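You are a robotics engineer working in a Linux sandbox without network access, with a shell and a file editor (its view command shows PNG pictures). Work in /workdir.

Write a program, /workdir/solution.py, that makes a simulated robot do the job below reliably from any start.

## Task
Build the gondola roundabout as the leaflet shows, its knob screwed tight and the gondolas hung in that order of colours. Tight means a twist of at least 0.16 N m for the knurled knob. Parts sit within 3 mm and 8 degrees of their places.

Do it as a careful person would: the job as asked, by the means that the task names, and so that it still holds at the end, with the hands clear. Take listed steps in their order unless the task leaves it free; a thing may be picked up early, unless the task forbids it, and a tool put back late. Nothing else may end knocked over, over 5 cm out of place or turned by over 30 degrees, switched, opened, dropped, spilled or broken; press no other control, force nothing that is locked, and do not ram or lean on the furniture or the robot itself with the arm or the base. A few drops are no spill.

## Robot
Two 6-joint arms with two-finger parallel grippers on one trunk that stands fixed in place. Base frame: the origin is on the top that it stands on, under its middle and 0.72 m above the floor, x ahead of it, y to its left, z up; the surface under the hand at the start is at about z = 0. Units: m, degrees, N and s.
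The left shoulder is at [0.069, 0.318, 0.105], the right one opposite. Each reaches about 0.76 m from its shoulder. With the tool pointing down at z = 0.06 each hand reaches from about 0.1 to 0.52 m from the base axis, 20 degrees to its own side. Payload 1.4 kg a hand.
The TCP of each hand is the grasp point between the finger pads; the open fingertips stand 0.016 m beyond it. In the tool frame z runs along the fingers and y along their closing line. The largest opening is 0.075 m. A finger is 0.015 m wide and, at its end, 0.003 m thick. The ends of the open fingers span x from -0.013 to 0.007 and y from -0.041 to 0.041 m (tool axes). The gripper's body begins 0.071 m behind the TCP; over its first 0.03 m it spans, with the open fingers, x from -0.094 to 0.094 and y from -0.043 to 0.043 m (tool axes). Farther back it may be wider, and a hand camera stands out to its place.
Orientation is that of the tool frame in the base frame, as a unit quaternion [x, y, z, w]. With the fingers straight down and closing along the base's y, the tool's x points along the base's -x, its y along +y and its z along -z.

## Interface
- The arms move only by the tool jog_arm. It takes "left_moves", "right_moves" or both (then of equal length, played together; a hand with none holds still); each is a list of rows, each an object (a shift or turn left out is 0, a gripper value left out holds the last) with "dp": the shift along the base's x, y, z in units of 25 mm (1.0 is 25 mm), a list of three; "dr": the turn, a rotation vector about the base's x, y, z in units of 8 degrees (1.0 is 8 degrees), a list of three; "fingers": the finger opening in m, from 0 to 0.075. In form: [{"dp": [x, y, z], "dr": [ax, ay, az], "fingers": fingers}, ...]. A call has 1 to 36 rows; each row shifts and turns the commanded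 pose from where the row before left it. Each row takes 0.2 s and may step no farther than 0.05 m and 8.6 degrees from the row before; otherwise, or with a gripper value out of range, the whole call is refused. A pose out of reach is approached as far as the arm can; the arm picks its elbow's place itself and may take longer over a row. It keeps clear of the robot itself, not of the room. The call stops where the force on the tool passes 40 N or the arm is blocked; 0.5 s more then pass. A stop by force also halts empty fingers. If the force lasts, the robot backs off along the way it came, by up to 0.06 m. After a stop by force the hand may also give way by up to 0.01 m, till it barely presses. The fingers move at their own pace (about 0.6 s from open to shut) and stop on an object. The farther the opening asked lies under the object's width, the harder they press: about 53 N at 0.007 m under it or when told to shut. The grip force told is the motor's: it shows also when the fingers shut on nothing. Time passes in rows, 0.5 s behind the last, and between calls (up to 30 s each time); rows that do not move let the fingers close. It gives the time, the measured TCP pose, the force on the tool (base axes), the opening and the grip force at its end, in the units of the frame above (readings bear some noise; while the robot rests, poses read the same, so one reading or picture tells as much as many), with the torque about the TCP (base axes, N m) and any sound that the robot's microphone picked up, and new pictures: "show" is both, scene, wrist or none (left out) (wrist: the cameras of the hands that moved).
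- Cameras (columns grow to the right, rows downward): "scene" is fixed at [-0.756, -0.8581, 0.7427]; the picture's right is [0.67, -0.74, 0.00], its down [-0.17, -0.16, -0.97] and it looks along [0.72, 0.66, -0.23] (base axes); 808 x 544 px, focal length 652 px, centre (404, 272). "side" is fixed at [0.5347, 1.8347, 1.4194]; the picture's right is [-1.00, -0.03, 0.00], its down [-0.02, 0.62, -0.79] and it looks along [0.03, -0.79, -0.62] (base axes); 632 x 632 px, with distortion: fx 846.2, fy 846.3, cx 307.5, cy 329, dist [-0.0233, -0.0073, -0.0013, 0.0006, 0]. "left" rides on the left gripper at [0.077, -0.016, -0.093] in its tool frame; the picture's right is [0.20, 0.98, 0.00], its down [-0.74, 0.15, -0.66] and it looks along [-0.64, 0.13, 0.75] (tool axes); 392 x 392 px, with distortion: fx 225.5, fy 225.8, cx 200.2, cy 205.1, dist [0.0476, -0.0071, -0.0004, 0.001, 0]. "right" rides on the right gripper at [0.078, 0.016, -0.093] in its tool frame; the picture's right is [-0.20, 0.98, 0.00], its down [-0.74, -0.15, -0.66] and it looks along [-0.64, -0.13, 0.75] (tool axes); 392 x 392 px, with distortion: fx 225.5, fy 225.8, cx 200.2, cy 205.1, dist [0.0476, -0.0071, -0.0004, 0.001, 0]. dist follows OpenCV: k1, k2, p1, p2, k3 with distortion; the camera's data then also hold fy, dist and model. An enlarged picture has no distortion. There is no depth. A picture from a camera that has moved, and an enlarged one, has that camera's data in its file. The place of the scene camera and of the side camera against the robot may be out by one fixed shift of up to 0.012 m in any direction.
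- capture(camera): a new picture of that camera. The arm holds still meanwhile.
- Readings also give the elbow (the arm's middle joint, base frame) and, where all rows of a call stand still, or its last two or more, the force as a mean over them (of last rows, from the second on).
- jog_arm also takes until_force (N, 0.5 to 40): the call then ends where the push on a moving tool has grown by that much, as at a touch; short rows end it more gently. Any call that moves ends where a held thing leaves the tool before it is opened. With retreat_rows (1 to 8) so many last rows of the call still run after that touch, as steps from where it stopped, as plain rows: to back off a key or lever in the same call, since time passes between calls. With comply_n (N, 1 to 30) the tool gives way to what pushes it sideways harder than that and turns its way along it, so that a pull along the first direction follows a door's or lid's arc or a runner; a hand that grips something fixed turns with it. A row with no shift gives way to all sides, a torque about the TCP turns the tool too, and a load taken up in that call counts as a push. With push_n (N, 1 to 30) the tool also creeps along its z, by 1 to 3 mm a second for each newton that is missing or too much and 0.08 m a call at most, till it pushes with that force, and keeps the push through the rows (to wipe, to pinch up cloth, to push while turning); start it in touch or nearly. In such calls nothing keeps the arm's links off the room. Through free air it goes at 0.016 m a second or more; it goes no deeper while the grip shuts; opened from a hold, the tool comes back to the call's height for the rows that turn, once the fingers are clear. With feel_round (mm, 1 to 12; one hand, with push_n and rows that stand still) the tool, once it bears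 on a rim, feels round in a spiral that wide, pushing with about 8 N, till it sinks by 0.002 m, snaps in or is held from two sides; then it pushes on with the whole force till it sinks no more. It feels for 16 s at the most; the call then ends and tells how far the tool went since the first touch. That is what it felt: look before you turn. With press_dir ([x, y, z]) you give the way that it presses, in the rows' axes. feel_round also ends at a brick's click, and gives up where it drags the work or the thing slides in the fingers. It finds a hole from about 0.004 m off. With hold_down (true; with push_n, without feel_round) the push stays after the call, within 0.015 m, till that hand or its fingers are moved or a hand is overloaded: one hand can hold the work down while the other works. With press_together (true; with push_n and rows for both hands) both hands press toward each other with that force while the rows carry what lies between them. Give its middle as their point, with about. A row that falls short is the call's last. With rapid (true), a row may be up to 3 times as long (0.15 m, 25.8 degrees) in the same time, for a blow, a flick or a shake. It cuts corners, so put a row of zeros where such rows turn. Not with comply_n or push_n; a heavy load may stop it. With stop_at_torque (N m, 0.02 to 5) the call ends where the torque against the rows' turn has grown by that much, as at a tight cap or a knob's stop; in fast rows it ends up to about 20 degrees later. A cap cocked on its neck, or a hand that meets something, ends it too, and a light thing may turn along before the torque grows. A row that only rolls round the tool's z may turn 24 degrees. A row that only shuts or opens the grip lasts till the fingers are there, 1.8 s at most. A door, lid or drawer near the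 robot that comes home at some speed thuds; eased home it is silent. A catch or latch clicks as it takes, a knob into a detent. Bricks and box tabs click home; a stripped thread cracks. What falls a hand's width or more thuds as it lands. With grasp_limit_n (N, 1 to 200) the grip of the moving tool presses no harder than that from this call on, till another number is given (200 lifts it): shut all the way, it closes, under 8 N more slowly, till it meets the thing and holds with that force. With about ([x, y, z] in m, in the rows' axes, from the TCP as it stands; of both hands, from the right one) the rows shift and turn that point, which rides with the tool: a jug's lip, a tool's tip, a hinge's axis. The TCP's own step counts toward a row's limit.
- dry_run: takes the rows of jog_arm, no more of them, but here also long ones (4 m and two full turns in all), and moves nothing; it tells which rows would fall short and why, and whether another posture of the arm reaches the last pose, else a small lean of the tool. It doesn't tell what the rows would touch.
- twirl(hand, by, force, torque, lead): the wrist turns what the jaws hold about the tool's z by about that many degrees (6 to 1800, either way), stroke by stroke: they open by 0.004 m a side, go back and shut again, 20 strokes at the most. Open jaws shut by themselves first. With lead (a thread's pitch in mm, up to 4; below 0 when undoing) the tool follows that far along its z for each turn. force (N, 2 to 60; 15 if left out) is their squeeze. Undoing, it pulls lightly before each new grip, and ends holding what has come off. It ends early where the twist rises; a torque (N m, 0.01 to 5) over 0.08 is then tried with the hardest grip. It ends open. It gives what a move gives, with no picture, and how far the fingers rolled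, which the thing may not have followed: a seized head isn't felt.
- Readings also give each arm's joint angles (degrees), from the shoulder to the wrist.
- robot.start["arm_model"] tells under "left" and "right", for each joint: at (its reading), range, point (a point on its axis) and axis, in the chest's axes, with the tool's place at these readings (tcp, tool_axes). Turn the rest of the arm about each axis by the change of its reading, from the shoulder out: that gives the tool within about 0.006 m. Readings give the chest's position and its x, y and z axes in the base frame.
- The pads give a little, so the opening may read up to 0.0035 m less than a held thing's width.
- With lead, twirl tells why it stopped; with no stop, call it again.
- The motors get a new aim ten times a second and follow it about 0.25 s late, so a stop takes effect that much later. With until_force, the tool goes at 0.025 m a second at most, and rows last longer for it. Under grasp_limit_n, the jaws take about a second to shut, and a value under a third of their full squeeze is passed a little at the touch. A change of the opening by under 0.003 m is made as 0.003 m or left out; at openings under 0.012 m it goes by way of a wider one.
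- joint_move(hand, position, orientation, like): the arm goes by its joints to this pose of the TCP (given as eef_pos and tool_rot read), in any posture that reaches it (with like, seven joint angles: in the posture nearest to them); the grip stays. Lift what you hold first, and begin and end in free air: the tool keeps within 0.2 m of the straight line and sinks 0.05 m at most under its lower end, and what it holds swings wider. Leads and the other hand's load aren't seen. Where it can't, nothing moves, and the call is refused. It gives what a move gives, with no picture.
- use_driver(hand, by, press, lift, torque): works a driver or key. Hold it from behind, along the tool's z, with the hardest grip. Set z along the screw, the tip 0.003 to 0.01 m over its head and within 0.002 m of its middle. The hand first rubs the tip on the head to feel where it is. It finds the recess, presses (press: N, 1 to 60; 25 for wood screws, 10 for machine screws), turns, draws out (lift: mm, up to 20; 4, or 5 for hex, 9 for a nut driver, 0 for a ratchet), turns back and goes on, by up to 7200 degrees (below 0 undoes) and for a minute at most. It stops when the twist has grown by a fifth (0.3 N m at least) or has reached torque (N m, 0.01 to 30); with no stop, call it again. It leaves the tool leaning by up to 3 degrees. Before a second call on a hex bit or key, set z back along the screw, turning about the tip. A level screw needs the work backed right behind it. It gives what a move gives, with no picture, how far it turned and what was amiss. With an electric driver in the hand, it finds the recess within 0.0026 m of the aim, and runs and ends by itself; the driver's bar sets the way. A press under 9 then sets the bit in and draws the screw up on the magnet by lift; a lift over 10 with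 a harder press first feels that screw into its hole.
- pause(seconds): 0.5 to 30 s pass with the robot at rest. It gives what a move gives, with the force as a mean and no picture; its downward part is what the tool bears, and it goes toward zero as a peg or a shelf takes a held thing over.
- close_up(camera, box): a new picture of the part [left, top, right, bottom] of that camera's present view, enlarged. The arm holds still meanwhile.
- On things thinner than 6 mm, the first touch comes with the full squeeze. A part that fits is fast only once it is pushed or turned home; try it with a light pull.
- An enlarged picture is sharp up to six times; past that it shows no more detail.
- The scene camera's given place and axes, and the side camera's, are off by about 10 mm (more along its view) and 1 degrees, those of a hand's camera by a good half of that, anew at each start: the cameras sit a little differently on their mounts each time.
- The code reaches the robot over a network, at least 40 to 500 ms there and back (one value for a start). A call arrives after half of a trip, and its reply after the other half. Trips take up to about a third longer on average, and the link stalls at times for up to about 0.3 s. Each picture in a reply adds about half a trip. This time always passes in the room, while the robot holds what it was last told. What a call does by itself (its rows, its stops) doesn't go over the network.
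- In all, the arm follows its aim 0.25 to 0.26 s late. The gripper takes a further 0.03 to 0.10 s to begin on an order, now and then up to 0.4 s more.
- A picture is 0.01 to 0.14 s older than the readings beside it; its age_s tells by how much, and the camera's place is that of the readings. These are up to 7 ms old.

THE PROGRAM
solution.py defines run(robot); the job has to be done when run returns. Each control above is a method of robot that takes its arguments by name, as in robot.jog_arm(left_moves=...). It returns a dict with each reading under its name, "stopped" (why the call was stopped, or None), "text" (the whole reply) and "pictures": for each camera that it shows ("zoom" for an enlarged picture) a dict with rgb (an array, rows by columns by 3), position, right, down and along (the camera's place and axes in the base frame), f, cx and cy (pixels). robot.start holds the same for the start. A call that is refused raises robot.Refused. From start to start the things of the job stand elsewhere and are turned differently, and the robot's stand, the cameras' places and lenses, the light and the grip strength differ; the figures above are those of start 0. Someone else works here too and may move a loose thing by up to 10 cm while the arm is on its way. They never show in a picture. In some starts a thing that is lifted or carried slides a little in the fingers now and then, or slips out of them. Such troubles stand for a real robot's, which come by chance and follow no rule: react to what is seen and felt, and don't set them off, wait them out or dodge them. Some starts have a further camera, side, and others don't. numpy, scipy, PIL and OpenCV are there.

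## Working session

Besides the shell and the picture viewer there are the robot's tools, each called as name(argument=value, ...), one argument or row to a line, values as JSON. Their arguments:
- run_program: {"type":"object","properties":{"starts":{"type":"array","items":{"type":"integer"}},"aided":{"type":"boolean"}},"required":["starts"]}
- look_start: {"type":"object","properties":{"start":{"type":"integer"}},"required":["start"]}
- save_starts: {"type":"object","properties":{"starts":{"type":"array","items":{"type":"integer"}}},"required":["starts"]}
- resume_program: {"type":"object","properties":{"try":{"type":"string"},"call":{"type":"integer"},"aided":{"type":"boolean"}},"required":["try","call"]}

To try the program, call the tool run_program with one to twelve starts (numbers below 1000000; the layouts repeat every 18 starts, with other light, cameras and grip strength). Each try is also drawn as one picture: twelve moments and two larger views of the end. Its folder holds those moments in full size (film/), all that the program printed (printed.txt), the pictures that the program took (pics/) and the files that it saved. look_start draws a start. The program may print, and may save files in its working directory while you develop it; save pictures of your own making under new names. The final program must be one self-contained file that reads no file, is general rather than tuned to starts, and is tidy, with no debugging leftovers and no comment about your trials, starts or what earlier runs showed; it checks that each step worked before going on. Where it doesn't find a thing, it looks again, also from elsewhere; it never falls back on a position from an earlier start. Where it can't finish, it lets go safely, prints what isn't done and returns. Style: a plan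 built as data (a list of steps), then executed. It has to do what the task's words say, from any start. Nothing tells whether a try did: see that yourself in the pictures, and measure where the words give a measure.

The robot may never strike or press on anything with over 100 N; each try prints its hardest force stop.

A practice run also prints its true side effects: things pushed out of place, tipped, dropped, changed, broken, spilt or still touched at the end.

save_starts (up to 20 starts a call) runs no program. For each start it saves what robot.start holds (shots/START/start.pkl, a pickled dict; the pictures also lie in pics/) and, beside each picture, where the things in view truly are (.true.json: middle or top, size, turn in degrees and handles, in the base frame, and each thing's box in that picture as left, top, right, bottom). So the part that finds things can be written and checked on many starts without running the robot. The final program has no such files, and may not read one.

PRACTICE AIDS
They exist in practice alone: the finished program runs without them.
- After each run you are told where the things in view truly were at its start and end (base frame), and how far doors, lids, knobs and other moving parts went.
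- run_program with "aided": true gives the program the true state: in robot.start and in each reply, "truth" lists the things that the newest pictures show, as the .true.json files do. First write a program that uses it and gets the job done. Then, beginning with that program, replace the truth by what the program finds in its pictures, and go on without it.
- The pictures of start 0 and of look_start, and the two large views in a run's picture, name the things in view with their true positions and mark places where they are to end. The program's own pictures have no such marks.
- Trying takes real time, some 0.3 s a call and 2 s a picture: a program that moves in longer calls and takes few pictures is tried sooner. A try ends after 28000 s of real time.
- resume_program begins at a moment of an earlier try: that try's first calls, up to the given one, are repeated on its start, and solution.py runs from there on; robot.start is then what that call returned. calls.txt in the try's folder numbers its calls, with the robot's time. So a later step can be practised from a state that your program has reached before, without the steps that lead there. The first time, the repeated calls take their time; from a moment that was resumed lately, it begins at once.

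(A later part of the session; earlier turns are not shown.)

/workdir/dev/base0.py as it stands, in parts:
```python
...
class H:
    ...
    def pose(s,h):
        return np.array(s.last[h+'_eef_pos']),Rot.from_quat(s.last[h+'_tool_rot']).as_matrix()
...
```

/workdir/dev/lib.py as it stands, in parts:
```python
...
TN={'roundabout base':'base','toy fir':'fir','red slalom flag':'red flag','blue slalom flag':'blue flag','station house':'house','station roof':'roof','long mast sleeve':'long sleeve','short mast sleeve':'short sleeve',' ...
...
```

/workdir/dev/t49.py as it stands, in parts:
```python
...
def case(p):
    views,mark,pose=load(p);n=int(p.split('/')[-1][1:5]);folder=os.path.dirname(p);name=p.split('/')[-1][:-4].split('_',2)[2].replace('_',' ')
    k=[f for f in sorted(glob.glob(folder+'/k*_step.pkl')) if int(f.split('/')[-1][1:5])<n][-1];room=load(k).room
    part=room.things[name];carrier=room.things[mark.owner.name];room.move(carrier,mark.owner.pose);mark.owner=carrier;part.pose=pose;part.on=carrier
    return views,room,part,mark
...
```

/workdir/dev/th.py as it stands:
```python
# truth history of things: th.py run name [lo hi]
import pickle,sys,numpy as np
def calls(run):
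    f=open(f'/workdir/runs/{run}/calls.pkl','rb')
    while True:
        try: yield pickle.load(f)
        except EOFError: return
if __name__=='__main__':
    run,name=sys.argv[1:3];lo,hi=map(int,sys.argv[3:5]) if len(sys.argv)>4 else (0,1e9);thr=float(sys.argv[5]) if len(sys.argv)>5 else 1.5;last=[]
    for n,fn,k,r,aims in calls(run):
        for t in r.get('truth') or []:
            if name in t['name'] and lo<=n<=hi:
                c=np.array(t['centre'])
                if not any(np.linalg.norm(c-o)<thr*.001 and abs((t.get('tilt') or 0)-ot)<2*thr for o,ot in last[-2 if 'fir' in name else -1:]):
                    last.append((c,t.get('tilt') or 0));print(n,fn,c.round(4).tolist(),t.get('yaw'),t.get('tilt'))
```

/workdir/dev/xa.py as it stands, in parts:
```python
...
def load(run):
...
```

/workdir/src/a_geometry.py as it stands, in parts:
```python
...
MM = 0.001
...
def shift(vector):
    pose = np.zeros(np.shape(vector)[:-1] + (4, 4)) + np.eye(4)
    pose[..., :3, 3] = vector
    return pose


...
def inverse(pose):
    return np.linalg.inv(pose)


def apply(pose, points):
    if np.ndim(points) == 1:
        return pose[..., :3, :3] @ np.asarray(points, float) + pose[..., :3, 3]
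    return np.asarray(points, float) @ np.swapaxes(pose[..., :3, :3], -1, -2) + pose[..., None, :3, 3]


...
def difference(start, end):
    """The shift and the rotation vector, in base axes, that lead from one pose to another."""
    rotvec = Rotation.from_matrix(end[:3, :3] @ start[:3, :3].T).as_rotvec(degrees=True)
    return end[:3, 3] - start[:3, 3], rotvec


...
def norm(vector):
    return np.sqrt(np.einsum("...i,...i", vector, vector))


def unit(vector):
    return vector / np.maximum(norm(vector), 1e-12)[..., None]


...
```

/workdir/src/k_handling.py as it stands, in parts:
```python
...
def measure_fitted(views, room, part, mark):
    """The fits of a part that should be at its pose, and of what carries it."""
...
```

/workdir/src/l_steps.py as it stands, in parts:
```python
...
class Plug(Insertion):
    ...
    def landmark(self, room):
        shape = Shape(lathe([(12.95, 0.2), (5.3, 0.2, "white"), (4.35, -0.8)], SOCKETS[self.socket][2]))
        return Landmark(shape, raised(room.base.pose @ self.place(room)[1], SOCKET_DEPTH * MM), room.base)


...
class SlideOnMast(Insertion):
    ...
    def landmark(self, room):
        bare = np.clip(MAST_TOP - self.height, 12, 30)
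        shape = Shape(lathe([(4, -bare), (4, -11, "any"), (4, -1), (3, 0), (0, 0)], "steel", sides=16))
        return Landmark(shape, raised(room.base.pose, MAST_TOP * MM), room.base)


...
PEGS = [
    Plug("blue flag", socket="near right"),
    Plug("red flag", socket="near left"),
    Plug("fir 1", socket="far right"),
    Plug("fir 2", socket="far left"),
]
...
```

```bash
cd /workdir/dev; cat lib.py ev.py t46.py sub.py; cat harness.py; ls ../runs | tail -30; ls ../runs/039_start43 | head -20; du -sh ../runs; df -h /workdir | tail -1
```

```text
import glob,pickle,sys,os,json,time
os.environ.setdefault('OPENBLAS_NUM_THREADS','1')
sys.path.insert(0,'/workdir/dev')
for _f in sorted(glob.glob('/workdir/src/*.py')): exec(compile(open(_f).read(),_f,'exec'),globals())
for _f in ('keys','harness'): exec(compile(open(f'/workdir/dev/{_f}.py').read(),f'/workdir/dev/{_f}.py','exec'),globals())
from mont import mont
def load_survey(run):
    s=int(run.split('start')[-1]); st=pickle.load(open(f'/workdir/shots/{s}/start.pkl','rb'))
    kins={h:Kinematics(h,st) for h in ('left','right')}
    D=[pickle.load(open(f,'rb')) for f in sorted(glob.glob(run+'/c[lr]*.pkl'))]
    for h,k in kins.items():
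        Ms=[inverse(pose_of(d[h+'_eef_pos'],Rotation.from_quat(d[h+'_tool_rot']).as_rotvec(degrees=True)))@camera_pose(d['pic']) for d in D if d['cam']==h]
        k.told_mount=moved(k.told_mount,*np.median([difference(k.told_mount,m) for m in Ms],0));k.set_calibration(np.zeros(20));k.camera_in_tool=k.told_mount
    V=[View(d['pic'],kins[d['cam']],d[d['cam']+'_opening']) for d in D]
    for v in V: v.hide_own_gripper(.012)
    T={}
    for d in D:
        for t in d['truth'] or []: T[(t['name'],tuple(np.round(t['centre'],2)))]=t
    return kins,V,list(T.values())
def draw(v,items,S=2,n=500):
    im=cv2.resize(v.rgb,None,fx=S,fy=S,interpolation=cv2.INTER_CUBIC)
    for sh,pose in items:
        m=edge_marks(v,sh,pose,n)
        for p in m[1][v.shows(m[1])&(v.depth(apply(pose,m[0]))>.02)]:
            u,w=((p+.5)*S-.5).round().astype(int);im[w,u]=(0,255,255)
    return im
def basecal(s):
    kins,V,T=load_survey(f'/workdir/runs/008_start{s}')
    pose,found=locate_base(V,.009);base=Thing('base',KINDS['base'],pose)
    calibrate(list(kins.values()),[(base,e) for e in found],4)
    for tol in (.003,.001,.0002):
        S=[(base,find_edges(v,base.kind.shape,base.pose,tol,count=500).weigh(base.pose)) for v in V];S=[x for x in S if len(x[1].points)>50]
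        calibrate(list(kins.values()),S,2)
    return kins,V,T,base
def ortho(V,frame,z=0,xr=(-.35,.45),yr=(-.85,.7),res=.001):
    G=np.stack(np.meshgrid(np.arange(xr[1],xr[0],-res),np.arange(yr[1],yr[0],-res),z,indexing='ij'),-1)[:,:,0];X=apply(frame,G)
    best=np.zeros(X.shape[:2]);im=np.zeros(X.shape,np.uint8)
    for v in V:
        p=v.project(X);r=X-v.pose[:3,3];w=v.shows(p)*(v.depth(X)>.6*norm(r))*(-unit(r)[...,2]);m=w>best;im[m]=sample(v.rgb,p)[m];best=np.maximum(best,w)
    for x in np.arange(np.ceil(xr[0]*10+.01)/10,xr[1],.1):
        u=int(round((xr[1]-x)/res));im[u,::4]=255;cv2.putText(im,'%.1f'%x,(0,u),0,.4,(255,255,0))
    for y in np.arange(np.ceil(yr[0]*10+.01)/10,yr[1],.1):
        u=int(round((yr[1]-y)/res));im[::4,u]=255;cv2.putText(im,'%.1f'%y,(u,10),0,.4,(255,255,0))
    return im
def truth(s):
    T={}
    for f in glob.glob(f'/workdir/shots/{s%18}/pics/*.true.json'):
        for t in json.load(open(f))['things']: T[(t['name'],tuple(np.round(t['centre'],2)))]=t
    return list(T.values())
TN={'roundabout base':'base','toy fir':'fir','red slalom flag':'red flag','blue slalom flag':'blue flag','station house':'house','station roof':'roof','long mast sleeve':'long sleeve','short mast sleeve':'short sleeve','bearing ring':'ring','lift wheel':'wheel'}
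def true_things(s):
    out=[]
    for t in truth(s):
        n=TN.get(t['name'],t['name'])
        if n in KINDS and t['tilt']<2: out.append(Thing(n,KINDS[n],upright([*t['centre'][:2],t['foot_top_z'][0]],t['yaw']+(0 if n=='wheel' else 90))))
    return out
def cal_errors(V,s):
    E={'left':[],'right':[]};TT=true_things(s)
    for t in TT:
        if t.name in('base','wheel'):continue
        for v in best_views(V,t.middle,.03,6):
            sc,P=best_slide([v],t.kind.shape,[t.pose],level_shifts(.02,.001)@v.pose[:3,:3].T,[(o.kind.shape,o.pose) for o in TT if o is not t])
            if sc>.45:E[v.kin.side].append(norm(P[:3,3]-t.pose[:3,3])*1000)
    return {h:np.percentile(e,[50,90,100]).round(1).tolist() for h,e in E.items() if e}
def survey(s):
    return load(sorted(glob.glob(f'/workdir/runs/01[567]_start{s}/survey.pkl'))[-1])
def crop(v,items,centre,radius,size=200,n=260):
    c=v.project(centre);h=radius*v.scale(centre);S=size/(2*h)
    M=np.array([[S,0,size/2-.5-S*c[0]],[0,S,size/2-.5-S*c[1]]]);im=cv2.warpAffine(v.rgb,M,(size,size),flags=cv2.INTER_CUBIC)
    for sh,pose in items:
        m=edge_marks(v,sh,pose,n)
        for p in m[1][v.shows(m[1])&(v.depth(apply(pose,m[0]))>.02)]:
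            u,w=(M@[*p,1]).round().astype(int)
            if 0<=u<size and 0<=w<size: im[w,u]=(0,255,255)
    return im
def calls(run):
    out=[]
    with open(f'/workdir/runs/{run}/calls.pkl','rb') as f:
        try:
            while 1: out.append(pickle.load(f))
        except EOFError: return out
# ev.py runprefix : final errors from the logged truth
from th import *
import glob
for p in sorted(glob.glob(f'/workdir/runs/{sys.argv[1]}*/calls.pkl')):
    run=p.split('/')[-2];T={}
    for n,fn,k,r,aims in calls(run):
        for t in r.get('truth') or []:
            key=t['name']
            if 'fir' in key and 'roundabout base' in T: key+='LR'[t['centre'][1]<T['roundabout base']['centre'][1]]
            T[key]=t
    b=T['roundabout base'];a=np.radians(b['yaw']+90);R=np.array([[np.cos(a),np.sin(a)],[-np.sin(a),np.cos(a)]]);o=[]
    for k,t in T.items():
        d=R@(np.array(t['centre'])-b['centre'])[:2]*1000
        if 'fir' in k or 'flag' in k: o.append('%s %.1f/%s'%(k[:3]+k[-1],np.linalg.norm(np.abs(d)-78),t.get('tilt')))
        if 'gondola' in k: o.append('%s r%.0f a%.0f/%s'%(k[:3],np.linalg.norm(d),np.degrees(np.arctan2(d[1],d[0])),t.get('tilt')))
        if 'knob' in k: o.append('knob %s'%t['centre'][2])
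    print(run,' | '.join(sorted(o,key=lambda s:' r' in s)))
# peg tilt history together with step and measured offs
from th import *
import glob,re
for p in sorted(glob.glob(f'/workdir/runs/{sys.argv[1]}*/calls.pkl')):
    run=p.split('/')[-2];L=open(p.replace('calls.pkl','log.txt'),errors='ignore').read().split('\n');ev=[];cur=''
    steps=[(int(l.split()[0][1:]),re.sub(r"[(']|name=|step=",' ',l.split('===== ')[1].split(',')[0])) for l in L if '=====' in l]
    last={};base=None
    for n,fn,k,r,aims in calls(run):
        for t in r.get('truth') or []:
            if 'base' in t['name']: base=np.array(t['centre'])
            if ('fir' in t['name'] or 'flag' in t['name']) and base is not None:
                d=np.array(t['centre'])-base
                if np.abs(np.abs(d[:2])-.078).max()<.012 and d[2]<-.042:
                    key=t['name'][:3]+'LR'[int(d[1]<0)]
                    if abs(t['tilt']-last.get(key,0))>=3:
                        last[key]=t['tilt'];ev.append('%d %s %d (%s)'%(n,key,t['tilt'],' '.join([s for m,s in steps if m<n][-1].split())))
    print(run,'; '.join(ev))
def sub(f,a,b):
    import glob
    f=glob.glob(f'/workdir/src/{f}_*.py')[0] if len(f)==1 else f
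    s=open(f).read();assert s.count(a)==1,(f,s.count(a),a);open(f,'w').write(s.replace(a,b))
def between(f,a,b,new):
    import glob
    f=glob.glob(f'/workdir/src/{f}_*.py')[0] if len(f)==1 else f
    s=open(f).read();assert s.count(a)==1,(f,s.count(a),a);i=s.index(a);j=s.index(b,i+1) if b else len(s);open(f,'w').write(s[:i]+new+s[j:])
# ---- development harness (never in the final program)
import pickle as _pickle, sys as _sys, time as _time, os as _os, traceback as _tb, io as _io
cv2.setNumThreads(0)
np.set_printoptions(precision=3,suppress=True,linewidth=220)
class _Pk(_pickle.Pickler):
    def persistent_id(s,o):
        if isinstance(o,type) and globals().get(o.__name__) is o and o.__module__==Kind.__module__: return ('c',o.__name__)
        if isinstance(o,Kind): return ('k',[n for n,k in KINDS.items() if k is o][0])
        if isinstance(o,_Rec): return ('r',0)
class _Un(_pickle.Unpickler):
    def persistent_load(s,p): return {'c':lambda:globals()[p[1]],'k':lambda:KINDS[p[1]],'r':lambda:_G.get('robot')}[p[0]]()
_G={}
def _vstate(v):
    d=dict(v.__dict__);d['cache']={};d['clear']=np.packbits(d['clear']);return d
def _vset(v,d):
    v.__dict__.update(d);v.clear=np.unpackbits(v.clear)[:v.size.prod()].reshape(v.size[::-1]).copy()
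View.__getstate__=_vstate;View.__setstate__=_vset
def save(name,obj):
    with open(name+'.pkl','wb') as f: _Pk(f).dump(obj)
def load(path):
    with open(path,'rb') as f: o=_Un(f).load()
    if hasattr(o,'room'):
        o.room.kins=[a.kin for a in o.arms]
        for a in o.arms:
            if not hasattr(a,'shunned'): a.shunned=[];a.way_in=[]
    return o
def debug(*a):
    r=_G.get('robot')
    print(*([f'[{r.n} t{r.t:.0f} c{_time.process_time():.0f}]'] if r else []),*[round(float(x),3) if isinstance(x,(float,np.floating)) else x for x in a],file=_G.get('log',_sys.stdout),flush=True)
def keep(tag,obj):
    if 'robot' in _G: save(f'k{_G["robot"].n:04d}_{tag}'.replace(' ','_'),obj)
class _Rec:
    def __init__(s,robot): s.r=robot;s.start=robot.start;s.Refused=robot.Refused;s.n=0;s.t=0;s.truth={};s.firs=[];s.last=robot.start
    def __getattr__(s,name):
        def call(**k):
            r=getattr(s.r,name)(**k);s.n+=1;s.t=r.get('time_s',s.t)
            _pickle.dump((s.n,name,k,{a:b for a,b in r.items() if a not in ('pictures','text')},_G.pop('aims',None)),_G['calls']);_G['calls'].flush()
            for t in r.get('truth') or []:
                key=t['name'];old=s.truth.get(key);c=np.array(t['centre'])
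                if key=='toy fir':
                    if not any(norm(c-o)<.004 for o in s.firs): s.firs.append(c);old=dict(centre=[0,0,0]) if len(s.firs)>2 else None
                    else: old=None
                if old and norm(c-old['centre'])>.004 and min(norm(c-np.array(s.last[h+'_eef_pos'])) for h in ('left','right'))>.07: debug('TRUTH moved',key,old['centre'],t['centre'],t.get('yaw'),t.get('tilt'))
                s.truth[key]=t
            if 'left_eef_pos' in r: s.last=r
            for a,b in r.items():
                if b and not a.startswith(('left_','right_','chest','text','time','pict','truth','head','left joints','right joints')): debug('NOTE',a,b)
            return r
        return call
def _begin(robot):
    _G['robot']=_Rec(robot);_G['log']=open('log.txt','w');_G['calls']=open('calls.pkl','wb')
    _G['layout']=int(np.argmin(norm(np.array(KEYS)-np.r_[robot.start['left_eef_pos'],robot.start['right_eef_pos']])))
    return _G['robot']
def resume(robot,path):
    robot=_begin(robot);S=load(path)
    for a in S.arms: a.read(robot.start)
    return S
def resume_found(robot):
    robot=_begin(robot);S=load(f'/workdir/dev/found{_G["lay"]}.pkl');S.room.unseen=[];S.views=[]
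    for a in S.arms: a.robot=robot;a.read(robot.start);a.lead=np.zeros(6);a.stickiness=np.zeros((6,2))
    return S
def dmm(a,b):
    by,rot=difference(a,b);return '%s mm %s deg'%(np.round(by/MM,2).tolist(),np.round(rot,2).tolist())
def resume_state(robot,path):
    robot=_begin(robot);H=load(path)
    for a in H.arms: a.robot=robot;a.read(robot.start)
    return H
class Handler: pass
def F(arm): return arm.reply.get(arm.side+'_mean force',arm.reply[arm.side+'_contact_force']),arm.reply[arm.side+'_torque']
031_start12
032_start12
033_start12
034_start12
035_start13
036_start19
036_start20
036_start21
036_start25
036_start26
036_start27
036_start28
036_start30
036_start31
036_start34
037_start28
038_start22
038_start29
038_start35
038_start39
039_start36
039_start37
039_start38
039_start41
039_start42
039_start43
039_start44
039_start45
039_start50
039_start53
calls.pkl
calls.txt
film
film.png
k0139_step.pkl
k0143_sight_blue_flag.pkl
k0157_measure_blue_flag.pkl
k0166_measure_blue_flag.pkl
k0169_measure_blue_flag.pkl
k0172_measure_blue_flag.pkl
k0183_inspect_blue_flag.pkl
k0183_step.pkl
k0188_sight_red_flag.pkl
k0202_measure_red_flag.pkl
k0205_measure_red_flag.pkl
k0210_measure_red_flag.pkl
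k0213_measure_red_flag.pkl
k0223_inspect_red_flag.pkl
k0223_step.pkl
k0228_sight_fir_1.pkl
11G	../runs
/dev/vda        252G   13G   69G  16% /
```

```bash
cd /workdir/dev; cat th.py; cat > t50.py <<'E'
# t50.py kindword variant: redo inspections, compare with truth
from t49 import *
def true_at(run,n,cache={}):
    if run not in cache: cache.clear();cache[run]=calls(run)
    T={}
    for m,fn,k,r,aims in cache[run]:
        if m>n: break
        for t in r.get('truth') or []:
            key=TN.get(t['name'],t['name'])
            if key=='fir' and 'base' in T:
                d=np.array(t['centre'])-T['base']['centre']
                if np.abs(np.abs(d[:2])-.078).max()>.014: continue
                key='fir '+'21'[int(d[1]<0)]
            T[key]=t
    return T
def ring(room,part,mark):
    step=[s for s in PEGS if s.name==part.name][0];m=step.landmark(room);return m
if __name__=='__main__':
  out=[]
  for p in sorted(glob.glob(f'/workdir/runs/03[89]*/k*_inspect_*{sys.argv[1]}*')):
    run=p.split('/')[-2];n=int(p.split('/')[-1][1:5]);T=true_at(run,n)
    views,room,part,mark=case(p);mark=ring(room,part,mark);t0=time.time()
    f,b=measure_fitted(views,room,part,mark);mid=shift(part.kind.shape.middle)
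    by,rot=difference(part.pose@mid,f.pose@mid);t=T.get(part.name)
    if not t: continue
    B=T['base'];a=np.radians(B['yaw']+90);R=np.array([[np.cos(a),np.sin(a)],[-np.sin(a),np.cos(a)]]);d=R@(np.array(t['centre'])-B['centre'])[:2]*1000
    d-=78*np.sign(d)
    out.append([norm(by[:2]/MM-d),by[2]/MM,norm(rot[:2])-t['tilt'],f.score,b.edges])
    if out[-1][0]>1.6 or abs(out[-1][1])>1.3 or t['tilt']>1 or norm(rot[:2])>2 or b.edges<.4: print(run[-2:]+':%d'%n,'true',d.round(1),t['tilt'],'meas',(by/MM).round(1),'%.1f'%norm(rot[:2]),'%.2f %.2f | %.2f %.2f'%(f.score,f.weakest,b.edges,b.weakest))
  print(len(out));print(np.percentile(out,[0,10,50,90,100],0).T.round(2))
E
(time python t50.py flag > o1.txt 2>&1 &  python t50.py fir > o2.txt 2>&1; wait); cat o1.txt o2.txt
```

```text
# truth history of things: th.py run name [lo hi]
import pickle,sys,numpy as np
def calls(run):
    f=open(f'/workdir/runs/{run}/calls.pkl','rb')
    while True:
        try: yield pickle.load(f)
        except EOFError: return
if __name__=='__main__':
    run,name=sys.argv[1:3];lo,hi=map(int,sys.argv[3:5]) if len(sys.argv)>4 else (0,1e9);thr=float(sys.argv[5]) if len(sys.argv)>5 else 1.5;last=[]
    for n,fn,k,r,aims in calls(run):
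        for t in r.get('truth') or []:
            if name in t['name'] and lo<=n<=hi:
                c=np.array(t['centre'])
                if not any(np.linalg.norm(c-o)<thr*.001 and abs((t.get('tilt') or 0)-ot)<2*thr for o,ot in last[-2 if 'fir' in name else -1:]):
                    last.append((c,t.get('tilt') or 0));print(n,fn,c.round(4).tolist(),t.get('yaw'),t.get('tilt'))
29:1079 true [ 1.1 -1. ] 0 meas [-0.3  0.1 -0.1] 0.4 0.51 0.46 | 0.91 0.88
29:1630 true [ 1.1 -1. ] 0 meas [-0.4  0.   0.2] 0.3 0.65 0.67 | 0.91 0.88
39:937 true [-0.  1.] 0 meas [0.3 0.4 2. ] 0.4 0.49 0.50 | 0.80 0.70
39:1264 true [-0.  1.] 0 meas [0.2 0.5 1.9] 0.6 0.49 0.53 | 0.83 0.72
41:215 true [1. 3.] 7 meas [1.  2.5 1. ] 6.0 0.50 0.45 | 0.80 0.66
41:222 true [1. 3.] 7 meas [1.4 3.  1.9] 6.7 0.62 0.53 | 0.92 0.91
41:262 true [-0.  0.] 0 meas [-0.1 -0.4  1.7] 0.3 0.48 0.51 | 0.85 0.78
41:1036 true [-0.  1.] 0 meas [ 0.2 -0.1  1.4] 0.8 0.52 0.53 | 0.79 0.69
41:1042 true [-0.  1.] 0 meas [-0.1  0.4  2. ] 1.0 0.53 0.53 | 0.82 0.72
41:1486 true [1. 0.] 0 meas [ 0.7 -0.8  1.3] 0.3 0.51 0.52 | 0.83 0.74
41:1492 true [1. 0.] 0 meas [ 0.7 -0.5  1.3] 4.0 0.44 0.43 | 0.71 0.54
43:1489 true [ 3. -1.] 5 meas [ 2.1 -1.   0.4] 4.7 0.59 0.59 | 0.89 0.87
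43:1497 true [3. 1.] 7 meas [ 2.7  0.3 -0.4] 6.7 0.58 0.62 | 0.89 0.86
43:1505 true [3. 1.] 7 meas [2.8 0.4 0.2] 7.1 0.60 0.60 | 0.92 0.90
43:1583 true [3. 1.] 7 meas [2.9 0.4 0.2] 7.2 0.57 0.51 | 0.87 0.85
43:1589 true [3. 1.] 7 meas [2.8 0.4 0.2] 6.6 0.56 0.52 | 0.87 0.84
53:184 true [-1.  2.] 5 meas [-0.8  2.1  0.3] 4.0 0.55 0.58 | 0.90 0.87
53:220 true [3. 1.] 7 meas [2.9 0.7 0.3] 7.0 0.62 0.57 | 0.90 0.86
53:226 true [3. 1.] 7 meas [3.  0.8 0.2] 7.4 0.59 0.56 | 0.91 0.89
53:1040 true [-0.7  2.6] 7 meas [-0.8  3.3 -0.1] 7.4 0.45 0.48 | 0.87 0.77
53:1046 true [-0.7  2.6] 7 meas [-0.8  3.3  0.5] 6.6 0.49 0.54 | 0.86 0.84
96
[[ 0.03  0.28  0.6   0.95  1.77]
 [-0.41 -0.07  0.24  1.14  2.04]
 [-1.05  0.05  0.36  0.72  3.98]
 [ 0.34  0.51  0.61  0.66  0.75]
 [ 0.71  0.83  0.91  0.93  0.94]]
37:317 true [0. 0.] 0 meas [ 0.  -0.2 -0.2] 2.0 0.40 0.39 | 0.79 0.74
38:279 true [ 0. -1.] 0 meas [ 0.6 -0.4 -0.3] 2.0 0.36 0.41 | 0.88 0.86
45:308 true [ 0. -1.] 0 meas [ 0.5 -0.7  0. ] 2.4 0.40 0.46 | 0.86 0.83
45:987 true [-1.  1.] 0 meas [-0.8  0.7 -0.5] 2.5 0.41 0.40 | 0.84 0.81
50:336 true [ 0. -1.] 1 meas [ 0.4 -0.6 -0.3] 4.2 0.41 0.34 | 0.80 0.76
53:1103 true [ 1.7 -1.6] 0 meas [ 0.3 -0.5  0.7] 0.2 0.39 0.46 | 0.69 0.67
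53:1495 true [ 0.4 -0.6] 0 meas [0.3 0.8 0.1] 3.3 0.50 0.40 | 0.80 0.76
53:1502 true [ 1.7 -1.6] 0 meas [-3.1  0.   2.2] 1.4 0.18 0.20 | 0.48 0.24
81
[[ 0.03  0.23  0.61  1.09  5.08]
 [-0.54 -0.2   0.2   0.62  2.16]
 [ 0.04  0.2   0.5   1.93  3.26]
 [ 0.18  0.34  0.39  0.44  0.5 ]
 [ 0.48  0.72  0.81  0.86  0.9 ]]
real	0m21.982s
user	0m20.987s
sys	0m0.523s
```

```bash
cd /workdir/dev; grep -n "LIKELY *=\|LIKELY," ../src/*.py | head -3; cat ../src/h_arm.py; cat > t51.py <<'E'
from t50 import *
out=[]
for p in sorted(glob.glob(f'/workdir/runs/03[89]*/k*_inspect_*gondola*'))[int(sys.argv[1])::2]:
    run=p.split('/')[-2];n=int(p.split('/')[-1][1:5])
    views,room,part,mark=case(p);P=[v.pose for v in views]
    f,b=measure_fitted(views,room,part,mark);mid=shift(part.kind.shape.middle)
    seat=b.pose@inverse(mark.pose)@part.pose@mid;by,rot=difference(seat,f.pose@mid);by=by@seat[:3,:3]/MM
    rays=np.array([unit(apply(mark.pose,mark.focus)-v.pose[:3,3]) for v in views])
    out.append((run[-2:]+':%d'%n,by,rays@seat[:3,:3],[f.score,f.weakest,b.edges,b.weakest],difference(mark.pose,b.pose)[1],[norm((v.pose-q)[:3,3])/MM for v,q in zip(views,P)]))
pickle.dump(out,open(f'g{sys.argv[1]}.pkl','wb'))
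E
python t51.py 0 & python t51.py 1; wait; cat > t52.py <<'E'
import pickle,numpy as np
np.set_printoptions(precision=2,suppress=True,linewidth=200)
O=pickle.load(open('g0.pkl','rb'))+pickle.load(open('g1.pkl','rb'))
B=np.array([o[1] for o in O]);print(np.percentile(B,[0,2,10,50,90,98,100],0).T)
S=np.array([sorted(-o[2][:,2]) for o in O]);print(np.percentile(S,[0,10,50,90,100],0).T);print(np.percentile([o[3] for o in O],[0,10,50,90,100],0).T)
for o in O:
    if np.abs(o[1]).max()>3.2: print(o[0],o[1].round(1),'slope',-o[2][:,2],'out',o[2][:,0],'cos %.2f'%(o[2][0]@o[2][1]),np.array(o[3]),o[4].round(0),np.round(o[5]))
E
python t52.py
```

```text
../src/f_finding.py:202:LIKELY = 0.27    # the least score of a fit that is believed
# ---------------------------------------------------------------- moving an arm

LEVERS = np.array([6.5, 6.5, 6, 4, 3, 2.5]) * MM   # about how far a degree of each joint moves the hand
BERTH = 16 * MM                                    # kept round the arm in free air
SLACK = 3.0
# A joint stands still while its command lies within a band round it, which widens with its load.
BAND = np.array([0.3, 0.25, 0.25, 0.6, 0.65, 0.68])
BAND_PER_LOAD = np.array([0.105, 0.105, 0.105, 0.55, 0.55, 0.55])
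BAND_MIDDLE = np.array([0, -0.05, -0.12, 0, 0, 0])
# A command of one row moves it by a share of what exceeds a threshold, which also grows with its load.
PULSE = np.array([0.6, 0.8, 0.75, 0.6, 0.9, 0.9])
PULSE_PER_LOAD = np.array([0, 0.14, 0.14, 0.9, 0.9, 0.9])
PULSE_SHARE = np.array([0.9, 0.9, 0.9, 0.5, 0.36, 0.45])


def travel(one, other):
    return norm((one - other) * LEVERS)


def batches(items, size):
    return [items[first:first + size] for first in range(0, len(items), size)]


def eased(count):
    return (1 - np.cos(np.linspace(0, math.pi, count + 1)[1:])) / 2


class RouteSearch:
    """Grows trees of free straight joint moves from both ends of a way, until they meet."""

    def __init__(self, arm, goal, berth):
        self.arm, self.ends, self.berth = arm, np.array([arm.q, goal]), berth
        self.end_gaps = arm.clearance(self.ends) - 1.5 * MM
        self.slack = min(SLACK, arm.kin.slack(self.ends).min() - 0.5)

    def march(self, start, target):
        """The target if the move there is free, else the posture up to which it is."""
        q = np.linspace(start, target, int(travel(start, target) / (0.6 * self.berth)) + 3)
        needed = np.minimum((self.end_gaps + 0.15 * travel(q[:, None], self.ends)).min(1), self.berth)
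        free = (self.arm.clearance(q) >= needed) & (self.arm.kin.slack(q) >= self.slack)
        return target if free.all() else q[max(free.argmin() - 2, 0)]

    def grow(self, tree, target):
        """Lengthens the nearest branch, a list of postures, toward the target."""
        branch = min(tree, key=lambda postures: travel(postures[-1], target))
        tree.append(branch + [self.march(branch[-1], target)])
        return tree[-1]

    def connect(self, tries):
        arm, (start, goal), trees = self.arm, self.ends, [[[end]] for end in self.ends]
        target = goal
        for number in range(tries):
            one = self.grow(trees[number % 2], target)
            other = self.grow(trees[1 - number % 2], one[-1])
            if other[-1] is one[-1]:
                return (one + other[-2::-1])[::1 - 2 * (number % 2)]
            target = start + np.clip(arm.random.uniform(-0.3, 1.3), 0, 1) * (goal - start)
            upward = (arm.home - target) * (0, 1, 1, 0.5, 0.5, 0.3)
            target += arm.random.uniform(0.2, 1) * (upward + arm.random.normal(0, min(10 + number / 2, 35), 6))
            target[4] = np.clip(target[4], -70, 70)
        return None

    def straighten(self, route):
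        """Cuts the corners of a route as far as that is free."""
        for _ in range(2):
            rest = [q for a, b in zip(route, route[1:]) for q in np.linspace(a, b, int(travel(a, b) / 0.1) + 2)[1:]]
            route = route[:1]
            while rest:
                reached = next((k for k in range(len(rest) - 1, 0, -1) if self.march(route[0], rest[k]) is rest[k]), 0)
                route, rest = [rest[reached]] + route, rest[reached + 1:]
        return route


class Arm:
    """Moves one arm without touching anything, and takes pictures with its camera."""

    def __init__(self, robot, room, side):
        self.robot, self.room, self.side = robot, room, side
        self.kin = Kinematics(side, robot.start)
        self.lens = View(robot.start["pictures"][side], self.kin)
        self.other = self.load = self.load_in_tool = None
        self.way_in = []     # poses by which the tool came in between things
        self.shunned = []    # postures in which something went wrong
        self.random = np.random.default_rng(0)
        self.home = np.array([25.0 * self.kin.sign, -20, 72, 78, 0, 0])
        self.read(robot.start)
        self.aim, self.adrift = self.q, True
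        self.lead, self.stickiness = np.zeros(6), np.zeros((6, 2))
        self.lookouts = self.random.uniform((-125, -60, 35, -50, -62, -110), (125, 75, 160, 83, 62, 110), (70000, 6))
        self.place_lookouts()
        room.kins.append(self.kin)

    def place_lookouts(self):
        """Keeps those of the sampled postures that bring the camera over the table."""
        cameras = np.concatenate([self.kin.camera(some) for some in np.array_split(self.lookouts, 20)])
        keep = (cameras[:, 2, 3] > 0.07) & (cameras[:, 2, 3] < 0.55) & (cameras[:, 2, 2] < 0.5) & (cameras[:, 0, 3] > -0.1)
        keep &= self.kin.slack(self.lookouts) > SLACK
        self.lookouts, self.cameras = self.lookouts[keep], cameras[keep].astype(np.float32)

    def read(self, reply):
        self.reply = reply
        told, solved = self.kin.joints_of(reply[f"{self.side}_joint angles"]), self.kin.flange_joints(self.kin.flange_read(reply))
        self.q = (told + solved) / 2 if norm(told - solved) < 2 else told
        self.opening, self.torque = max(reply[f"{self.side}_opening"], 0.0), reply[f"{self.side}_torque"]

    @property
    def tool(self):
        return self.kin.tool(self.q)

    # -------- keeping clear

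    def hand(self):
        """The hand as it is, with its load: balls in the tool frame."""
        load = placed(self.load_in_tool, self.load.kind.balls) if self.load else np.zeros((0, 4))
        return np.r_[hand_balls(self.kin, self.opening), load]

    def body(self, q, hand=None):
        return np.concatenate([link_balls(self.kin, q), placed(self.kin.tool(q), self.hand() if hand is None else hand)], -2)

    def clearance(self, q, hand=None, ignore=(), alone=False):
        """The least gap at each of these postures; alone takes the other arm to be at home."""
        hand = self.hand() if hand is None else hand
        body = self.body(q, hand)[..., 3:, :]
        may_graze = GRAZE * (body[..., 3] < 4 * MM)
        return np.min([gaps_to(self.room.obstacles(ignore) + [self.room.unseen], body).min(-1),
                       (gaps_to(self.room.floor(), body) + may_graze).min(-1), guard_gap(self.kin, q, hand) + 2 * MM,
                       gap_between(body, self.other.body(self.other.home if alone else self.other.q)) - 25 * MM], 0)

    def aversion(self, q):
        """Up to 1 for each shunned posture that these postures are like."""
        return sum((np.exp(-(travel(q, shunned) / 0.1) ** 2) for shunned in self.shunned), np.zeros(q.shape[:-1]))

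    def route(self, goal):
        """Postures that lead to the goal by straight joint moves; None if there is no way."""
        for berth, tries in ((1.6 * BERTH, 30), (BERTH, 120), (0.6 * BERTH, 200)):
            search = RouteSearch(self, goal, berth)
            route = search.connect(tries)
            if route:
                return search.straighten(route)[1:]
        return None

    # -------- moving

    def play(self, aims, fingers=None, **options):
        """Commands these postures, one to a row. Tells whether all rows were played."""
        rows = []
        _G["aims"] = np.array([self.aim, *aims])  # dev
        for aim in aims:
            by, rotvec = difference(self.kin.flange(self.aim), self.kin.flange(aim))
            count = int(max(norm(by) / 0.049, norm(rotvec) / 8.5)) + 1
            row = {"dp": (by / 0.025 / count).tolist(), "dr": (rotvec / 8 / count).tolist()}
            rows += [row if fingers is None else {**row, "fingers": float(fingers)}] * count
            self.aim = aim
        for batch in batches(rows, 36):
            self.read(self.robot.jog_arm(**{f"{self.side}_moves": batch}, **options))
            if self.load and (self.opening < 3 * MM or "left the tool" in str(self.reply["stopped"])):
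                debug("lost", self.reply["stopped"], self.opening, self.tool[:3, 3])  # dev
                lost, self.load = self.load, None
                self.regain_aim()
                raise Trouble(f"the {lost.name} slipped out of the {self.side} hand")
            hindrance = self.reply["stopped"] or next((key for key in self.reply if "out of reach" in key), None)
            if hindrance:
                debug("hindered", self.reply["stopped"], self.reply.get(hindrance), travel(self.q, self.aim))  # dev
                stopped = self.reply["stopped"] or travel(self.q, self.aim) > 0.02
                self.regain_aim()
                if stopped and "stop_at_torque" not in options:
                    raise Trouble(f"the {self.side} arm was stopped: {hindrance}")
                return False
        return True

    def relax(self):
        """Commands the joints to where they are, so that the hand stops pressing."""
        self.lead = np.zeros(6)
        self.play([self.q + BAND_MIDDLE] * 2)

    def glide(self, path, rest=2, friction=1.0, **options):
        """Follows these postures, each joint led by as much as its friction takes."""
        path = np.array(path)
        ahead = np.diff(np.r_[[self.q], path], axis=0)
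        way = np.tanh(ahead / np.maximum(np.abs(ahead).max(1, keepdims=True), 1e-6) * np.abs(ahead).sum(0).max() / 0.12)
        leads = friction * way * (BAND + BAND_PER_LOAD * np.abs(self.kin.weight_torques(path))) / 2
        aims, self.lead = path + BAND_MIDDLE + leads, leads[-1]
        if np.abs(path[:, 0] - self.q[0]).max() < 0.06:
            aims[:, 0], self.lead[0] = self.aim[0], 0.0    # the yaw joint has backlash, so it is left alone
        return self.play(list(aims) + [aims[-1]] * rest, **options)

    def swing(self, goal, rest=0):
        """A straight move of the joints."""
        count = int(max(travel(self.q, goal) / (0.022 if self.load else 0.032), norm(goal - self.q) / 6.5)) + 2
        self.glide(self.q + np.outer(eased(count), goal - self.q), rest)

    def line(self, goal, speed=0.06, rest=2, partly=False):
        """A straight move of the tool to this pose; partly, it may end where the arm's reach does."""
        start = self.tool
        by, rotvec = difference(start, goal)
        count = int(max(norm(by), norm(rotvec) * 2 * MM) / (0.2 * speed)) + 2
        path = self.kin.joints(np.array([moved(start, by * share, rotvec * share) for share in eased(count)]))
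        able = np.cumprod(self.kin.slack(path) >= min(0.8, self.kin.slack(self.q) - 0.1), dtype=bool)
        if not (able.all() or partly):
            raise Trouble(f"the {self.side} arm cannot reach there")
        if able.any():
            self.glide(path[able], rest, friction=1.5)

    def back_out(self):
        """Withdraws the tool from between things, the way it came."""
        while self.way_in:
            pose = self.way_in.pop()
            self.line(pose, 0.025 if self.way_in else 0.045, rest=0, partly=True)

    def nudge(self, step):
        """Moves the joints by fractions of a degree, with a brief pulse, and learns how hard they stick."""
        start, way = self.q, np.sign(step) * (np.abs(step) * LEVERS > 0.12 * MM)
        which = np.arange(6), (way > 0).astype(int)
        rest = np.r_[self.aim[0] - self.lead[0], (start + BAND_MIDDLE)[1:]]
        threshold = PULSE + PULSE_PER_LOAD * np.abs(self.kin.weight_torques(start)) + self.stickiness[which]
        self.lead = np.zeros(6)
        self.play([rest + way * (threshold + np.minimum(np.abs(step) / PULSE_SHARE, np.abs(step) + 1))] + [rest + step] * 2)
        short = way * (step - (self.q - start))
        self.stickiness[which] = np.clip(self.stickiness[which] + np.clip(0.5 * short / PULSE_SHARE, -0.15, 0.15), -0.4, 0.6)

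    def settle(self, goal, point=PINCH, gauge=np.eye(3) / MM):
        """Nudges a point of the tool to where the goal pose has it. gauge turns a miss into shares of what is allowed."""
        weights = block_diag(gauge, 0.4 * MM * np.linalg.norm(gauge, 2) * np.eye(3))
        reluctance = np.diag([3.0, 6.0, 0.1, 0.1, 0.1]) * (MM * np.linalg.norm(gauge, 2)) ** 2
        for _ in range(6):
            miss = weights @ np.concatenate(difference(self.tool @ shift(point), goal @ shift(point)))
            if norm(miss[:3]) < 1 or self.adrift or guard_gap(self.kin, self.q, self.hand()) < 0.012:
                return
            slopes = weights @ self.kin.slopes(self.q, apply(self.kin.flange(self.q), point))[:, 1:]
            self.nudge(np.r_[0, np.linalg.solve(slopes.T @ slopes + reluctance, slopes.T @ miss)])

    def follow(self, route):
        self.regain_aim()
        for via in route:
            self.swing(via, rest=2 * (via is route[-1]))

    def regain_aim(self):
        """The commanded pose drifts, and is unknown after a stop; an absolute move makes it known again."""
        flange = self.kin.flange(self.q)
        self.aim, self.lead, self.adrift = self.q, np.zeros(6), False
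        try:
            self.read(self.robot.joint_move(hand=self.side, position=flange[:3, 3].tolist(),
                                            orientation=Rotation.from_matrix(flange[:3, :3]).as_quat().tolist(),
                                            like=list(self.reply[f"{self.side}_joint angles"])))
        except self.robot.Refused:
            self.adrift = True
        debug("regain", self.side, self.adrift, self.q - self.aim)  # dev

    def go(self, goal):
        """Moves through free air to this posture, and sends the other arm home if it is in the way."""
        crowded = self.clearance(goal) < min(BERTH, self.clearance(goal, alone=True))
        route = None if crowded else self.route(goal)
        if route is None:
            self.other.follow(self.other.route(self.other.home) or [self.other.q])
            route = self.route(goal)
        if route is None:
            raise Trouble(f"the {self.side} arm finds no free way")
        self.follow(route)

    def set_fingers(self, opening, **options):
        self.play([self.aim], opening, **options)

    # -------- looking

    def sights(self, targets, radius):
        """Yields for each target the rays to it from all lookouts, and which of them have a ball there in the picture."""
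        self.lens.opening = self.opening
        self.lens.place()
        self.lens.hide_own_gripper(3 * MM)
        window = cv2.distanceTransform(np.pad(self.lens.clear, 1), cv2.DIST_L2, 3)
        for target in targets:
            rays = np.float32(target) - self.cameras[:, :3, 3]
            local = np.einsum("ni,nij->nj", rays, self.cameras[:, :3, :3])
            room = sample(window, self.lens.project(apply(self.lens.pose, local)).clip(-9, 999) + 1)
            yield rays, (local[:, 2] > 0.08) & (room * local[:, 2] > 6 * local[:, 2] + radius * self.lens.focal[0])

    def vantages(self, costs, target, ignore, avoid):
        """Yields the lookouts that are free, with nothing between camera and target, cheapest first."""
        for batch in batches(np.argsort(costs)[:np.isfinite(costs).sum()], 100):
            q = self.lookouts[batch]
            good = self.clearance(q) > 1.3 * BERTH
            if target is not None:
                sight = sight_lines(self.cameras[batch, :3, 3], target)
                good &= ((gaps_to(self.room.obstacles(ignore), sight).min(1) > 0)
                         & (gap_between(sight, link_balls(self.kin, q)) > 0) & (gap_between(sight[:, :-3], avoid[0]) > 0))
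            yield from (posture for posture in q[good] if gap_between(self.body(posture), avoid).min() > 0.05)

    def go_to_lookout(self, costs, target=None, ignore=(), avoid=None):
        """Moves to the lookout that costs least; False if none will do. avoid holds postures of the other arm."""
        avoid = self.other.body(np.array([self.other.q]) if avoid is None else avoid)
        costs = costs + 0.2 * travel(self.lookouts, self.q) + self.aversion(self.lookouts)
        for posture in itertools.islice(self.vantages(costs, target, ignore, avoid), 4):
            route = self.route(posture)
            if route:
                self.follow(route)
                return True
        return False

    def face(self, targets, radius, dislike, **options):
        """Moves to a lookout that shows balls at all targets and has a free sight of the first. dislike rates the rays to it."""
        rays, seen = zip(*self.sights(targets, radius))
        return self.go_to_lookout(np.where(np.all(seen, 0), dislike(rays[0]), np.inf), targets[0], **options)

    def look(self, target=None, radius=0.0):
        """A picture from the hand's camera: the whole, or enlarged round a ball."""
        if target is None:
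            picture = self.robot.capture(camera=self.side)["pictures"][self.side]
        else:
            self.lens.pose = self.kin.camera(self.q)
            size = self.lens.size.min()
            half = int(np.clip(radius * self.lens.scale(target), size / 12 + 1, size / 2))
            low = (self.lens.project(target) - half).clip(0, size - 2 * half).round().astype(int)
            picture = self.robot.close_up(camera=self.side, box=[*low.tolist(), *(low + 2 * half).tolist()])["pictures"]["zoom"]
        view = View(picture, self.kin, self.opening)
        view.hide_own_gripper(1.2 * MM)
        other = self.other
        view.hide([apply(other.tool, block) for block in gripper_blocks(other.opening)],
                  2 * MM * view.focal[0] / norm(other.tool[:3, 3] - view.pose[:3, 3]))
        view.hide_balls(np.r_[link_balls(self.kin, self.q)[:len(UPPER_ARM_BALLS)],
                              other.body(other.q, hand_balls(other.kin, 0)[:-2 * len(FINGER_BALLS)])])
        return view


[[-6.07 -2.28 -1.18  0.18  1.78  2.71  5.97]
 [-7.37 -4.5  -1.52  0.25  1.93  5.44 17.96]
 [-1.62 -1.36 -0.91 -0.57 -0.11  0.61  1.35]]
[[-0.15 -0.06  0.05  0.28  0.46]
 [-0.08  0.07  0.36  0.52  0.63]]
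[[0.44 0.66 0.74 0.8  0.86]
 [0.48 0.67 0.75 0.8  0.83]
 [0.3  0.48 0.57 0.62 0.73]
 [0.24 0.41 0.53 0.6  0.65]]
22:1369 [-0.6 -5.   0.1] slope [0.13 0.01] out [0.31 0.68] cos -0.48 [0.72 0.75 0.45 0.44] [0. 2. 3.] [0. 2.]
22:1419 [-1.1 -3.3 -0.2] slope [ 0.1  -0.01] out [-0.55  0.96] cos -0.31 [0.72 0.74 0.5  0.45] [-0.  0.  2.] [1. 0.]
22:1474 [ 3.2  0.1 -0.6] slope [0.4  0.28] out [ 0.3  -0.86] cos -0.53 [0.75 0.76 0.55 0.52] [-0.  0.  0.] [3. 2.]
41:1327 [-5.2  2.3 -0.9] slope [-0.05  0.03] out [ 0.91 -0.62] cos -0.26 [0.63 0.66 0.41 0.32] [-0. -0. -3.] [1. 2.]
43:1139 [ 0.1  8.5 -1.3] slope [0.2  0.01] out [-0.85  0.58] cos -0.09 [0.74 0.77 0.41 0.37] [  1.  -1. -12.] [2. 4.]
53:1379 [-0.9 -3.3 -0.2] slope [0.08 0.03] out [0.28 0.69] cos -0.49 [0.72 0.8  0.46 0.44] [-1.  3.  4.] [4. 2.]
53:1515 [6.  4.8 0.1] slope [0.05 0.06] out [-0.67  0.09] cos 0.67 [0.79 0.79 0.46 0.41] [-0. -0. -4.] [3. 6.]
53:1590 [-0.6 -7.4  1.4] slope [ 0.02 -0.  ] out [0.76 0.67] cos 0.02 [0.73 0.75 0.4  0.34] [0. 2. 6.] [4. 2.]
39:1252 [ 0.7  5.2 -1.4] slope [0.15 0.04] out [-0.3   0.93] cos 0.08 [0.73 0.69 0.42 0.37] [-0. -1. -5.] [0. 4.]
36:1114 [0.5 3.8 0. ] slope [0.12 0.13] out [-0.66  0.13] cos 0.66 [0.77 0.78 0.48 0.46] [-0. -1. -3.] [1. 2.]
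36:1449 [ 0.2 14.1 -1.6] slope [-0.04  0.01] out [0.73 0.69] cos 0.01 [0.44 0.66 0.39 0.34] [-0.  0. -9.] [2. 6.]
38:1158 [ 1.   5.7 -0.4] slope [0.06 0.44] out [ 0.18 -0.9 ] cos -0.15 [0.77 0.76 0.36 0.31] [-3.  1. -7.] [6. 2.]
41:1320 [-6.1 -4.1 -1.3] slope [-0.01  0.02] out [ 0.87 -0.65] cos -0.20 [0.61 0.66 0.49 0.46] [-1. -0.  5.] [1. 1.]
50:1269 [-0.7 -4.9 -1.6] slope [0.02 0.25] out [ 0.9  -0.54] cos -0.14 [0.75 0.76 0.47 0.42] [ 0. -1.  1.] [4. 1.]
50:1283 [ 1.1 -5.7  0.8] slope [0.02 0.05] out [0.79 0.69] cos 0.09 [0.66 0.75 0.37 0.32] [-1.  1.  3.] [1. 2.]
53:1521 [-1.2 18.   0.5] slope [0.15 0.06] out [-0.42  0.36] cos 0.70 [0.77 0.75 0.31 0.31] [ -3.  -1. -11.] [1. 2.]
53:1584 [-1.4  3.4  0.1] slope [0.13 0.39] out [0.23 0.33] cos -0.71 [0.66 0.74 0.53 0.52] [-1. -0.  0.] [2. 0.]
```

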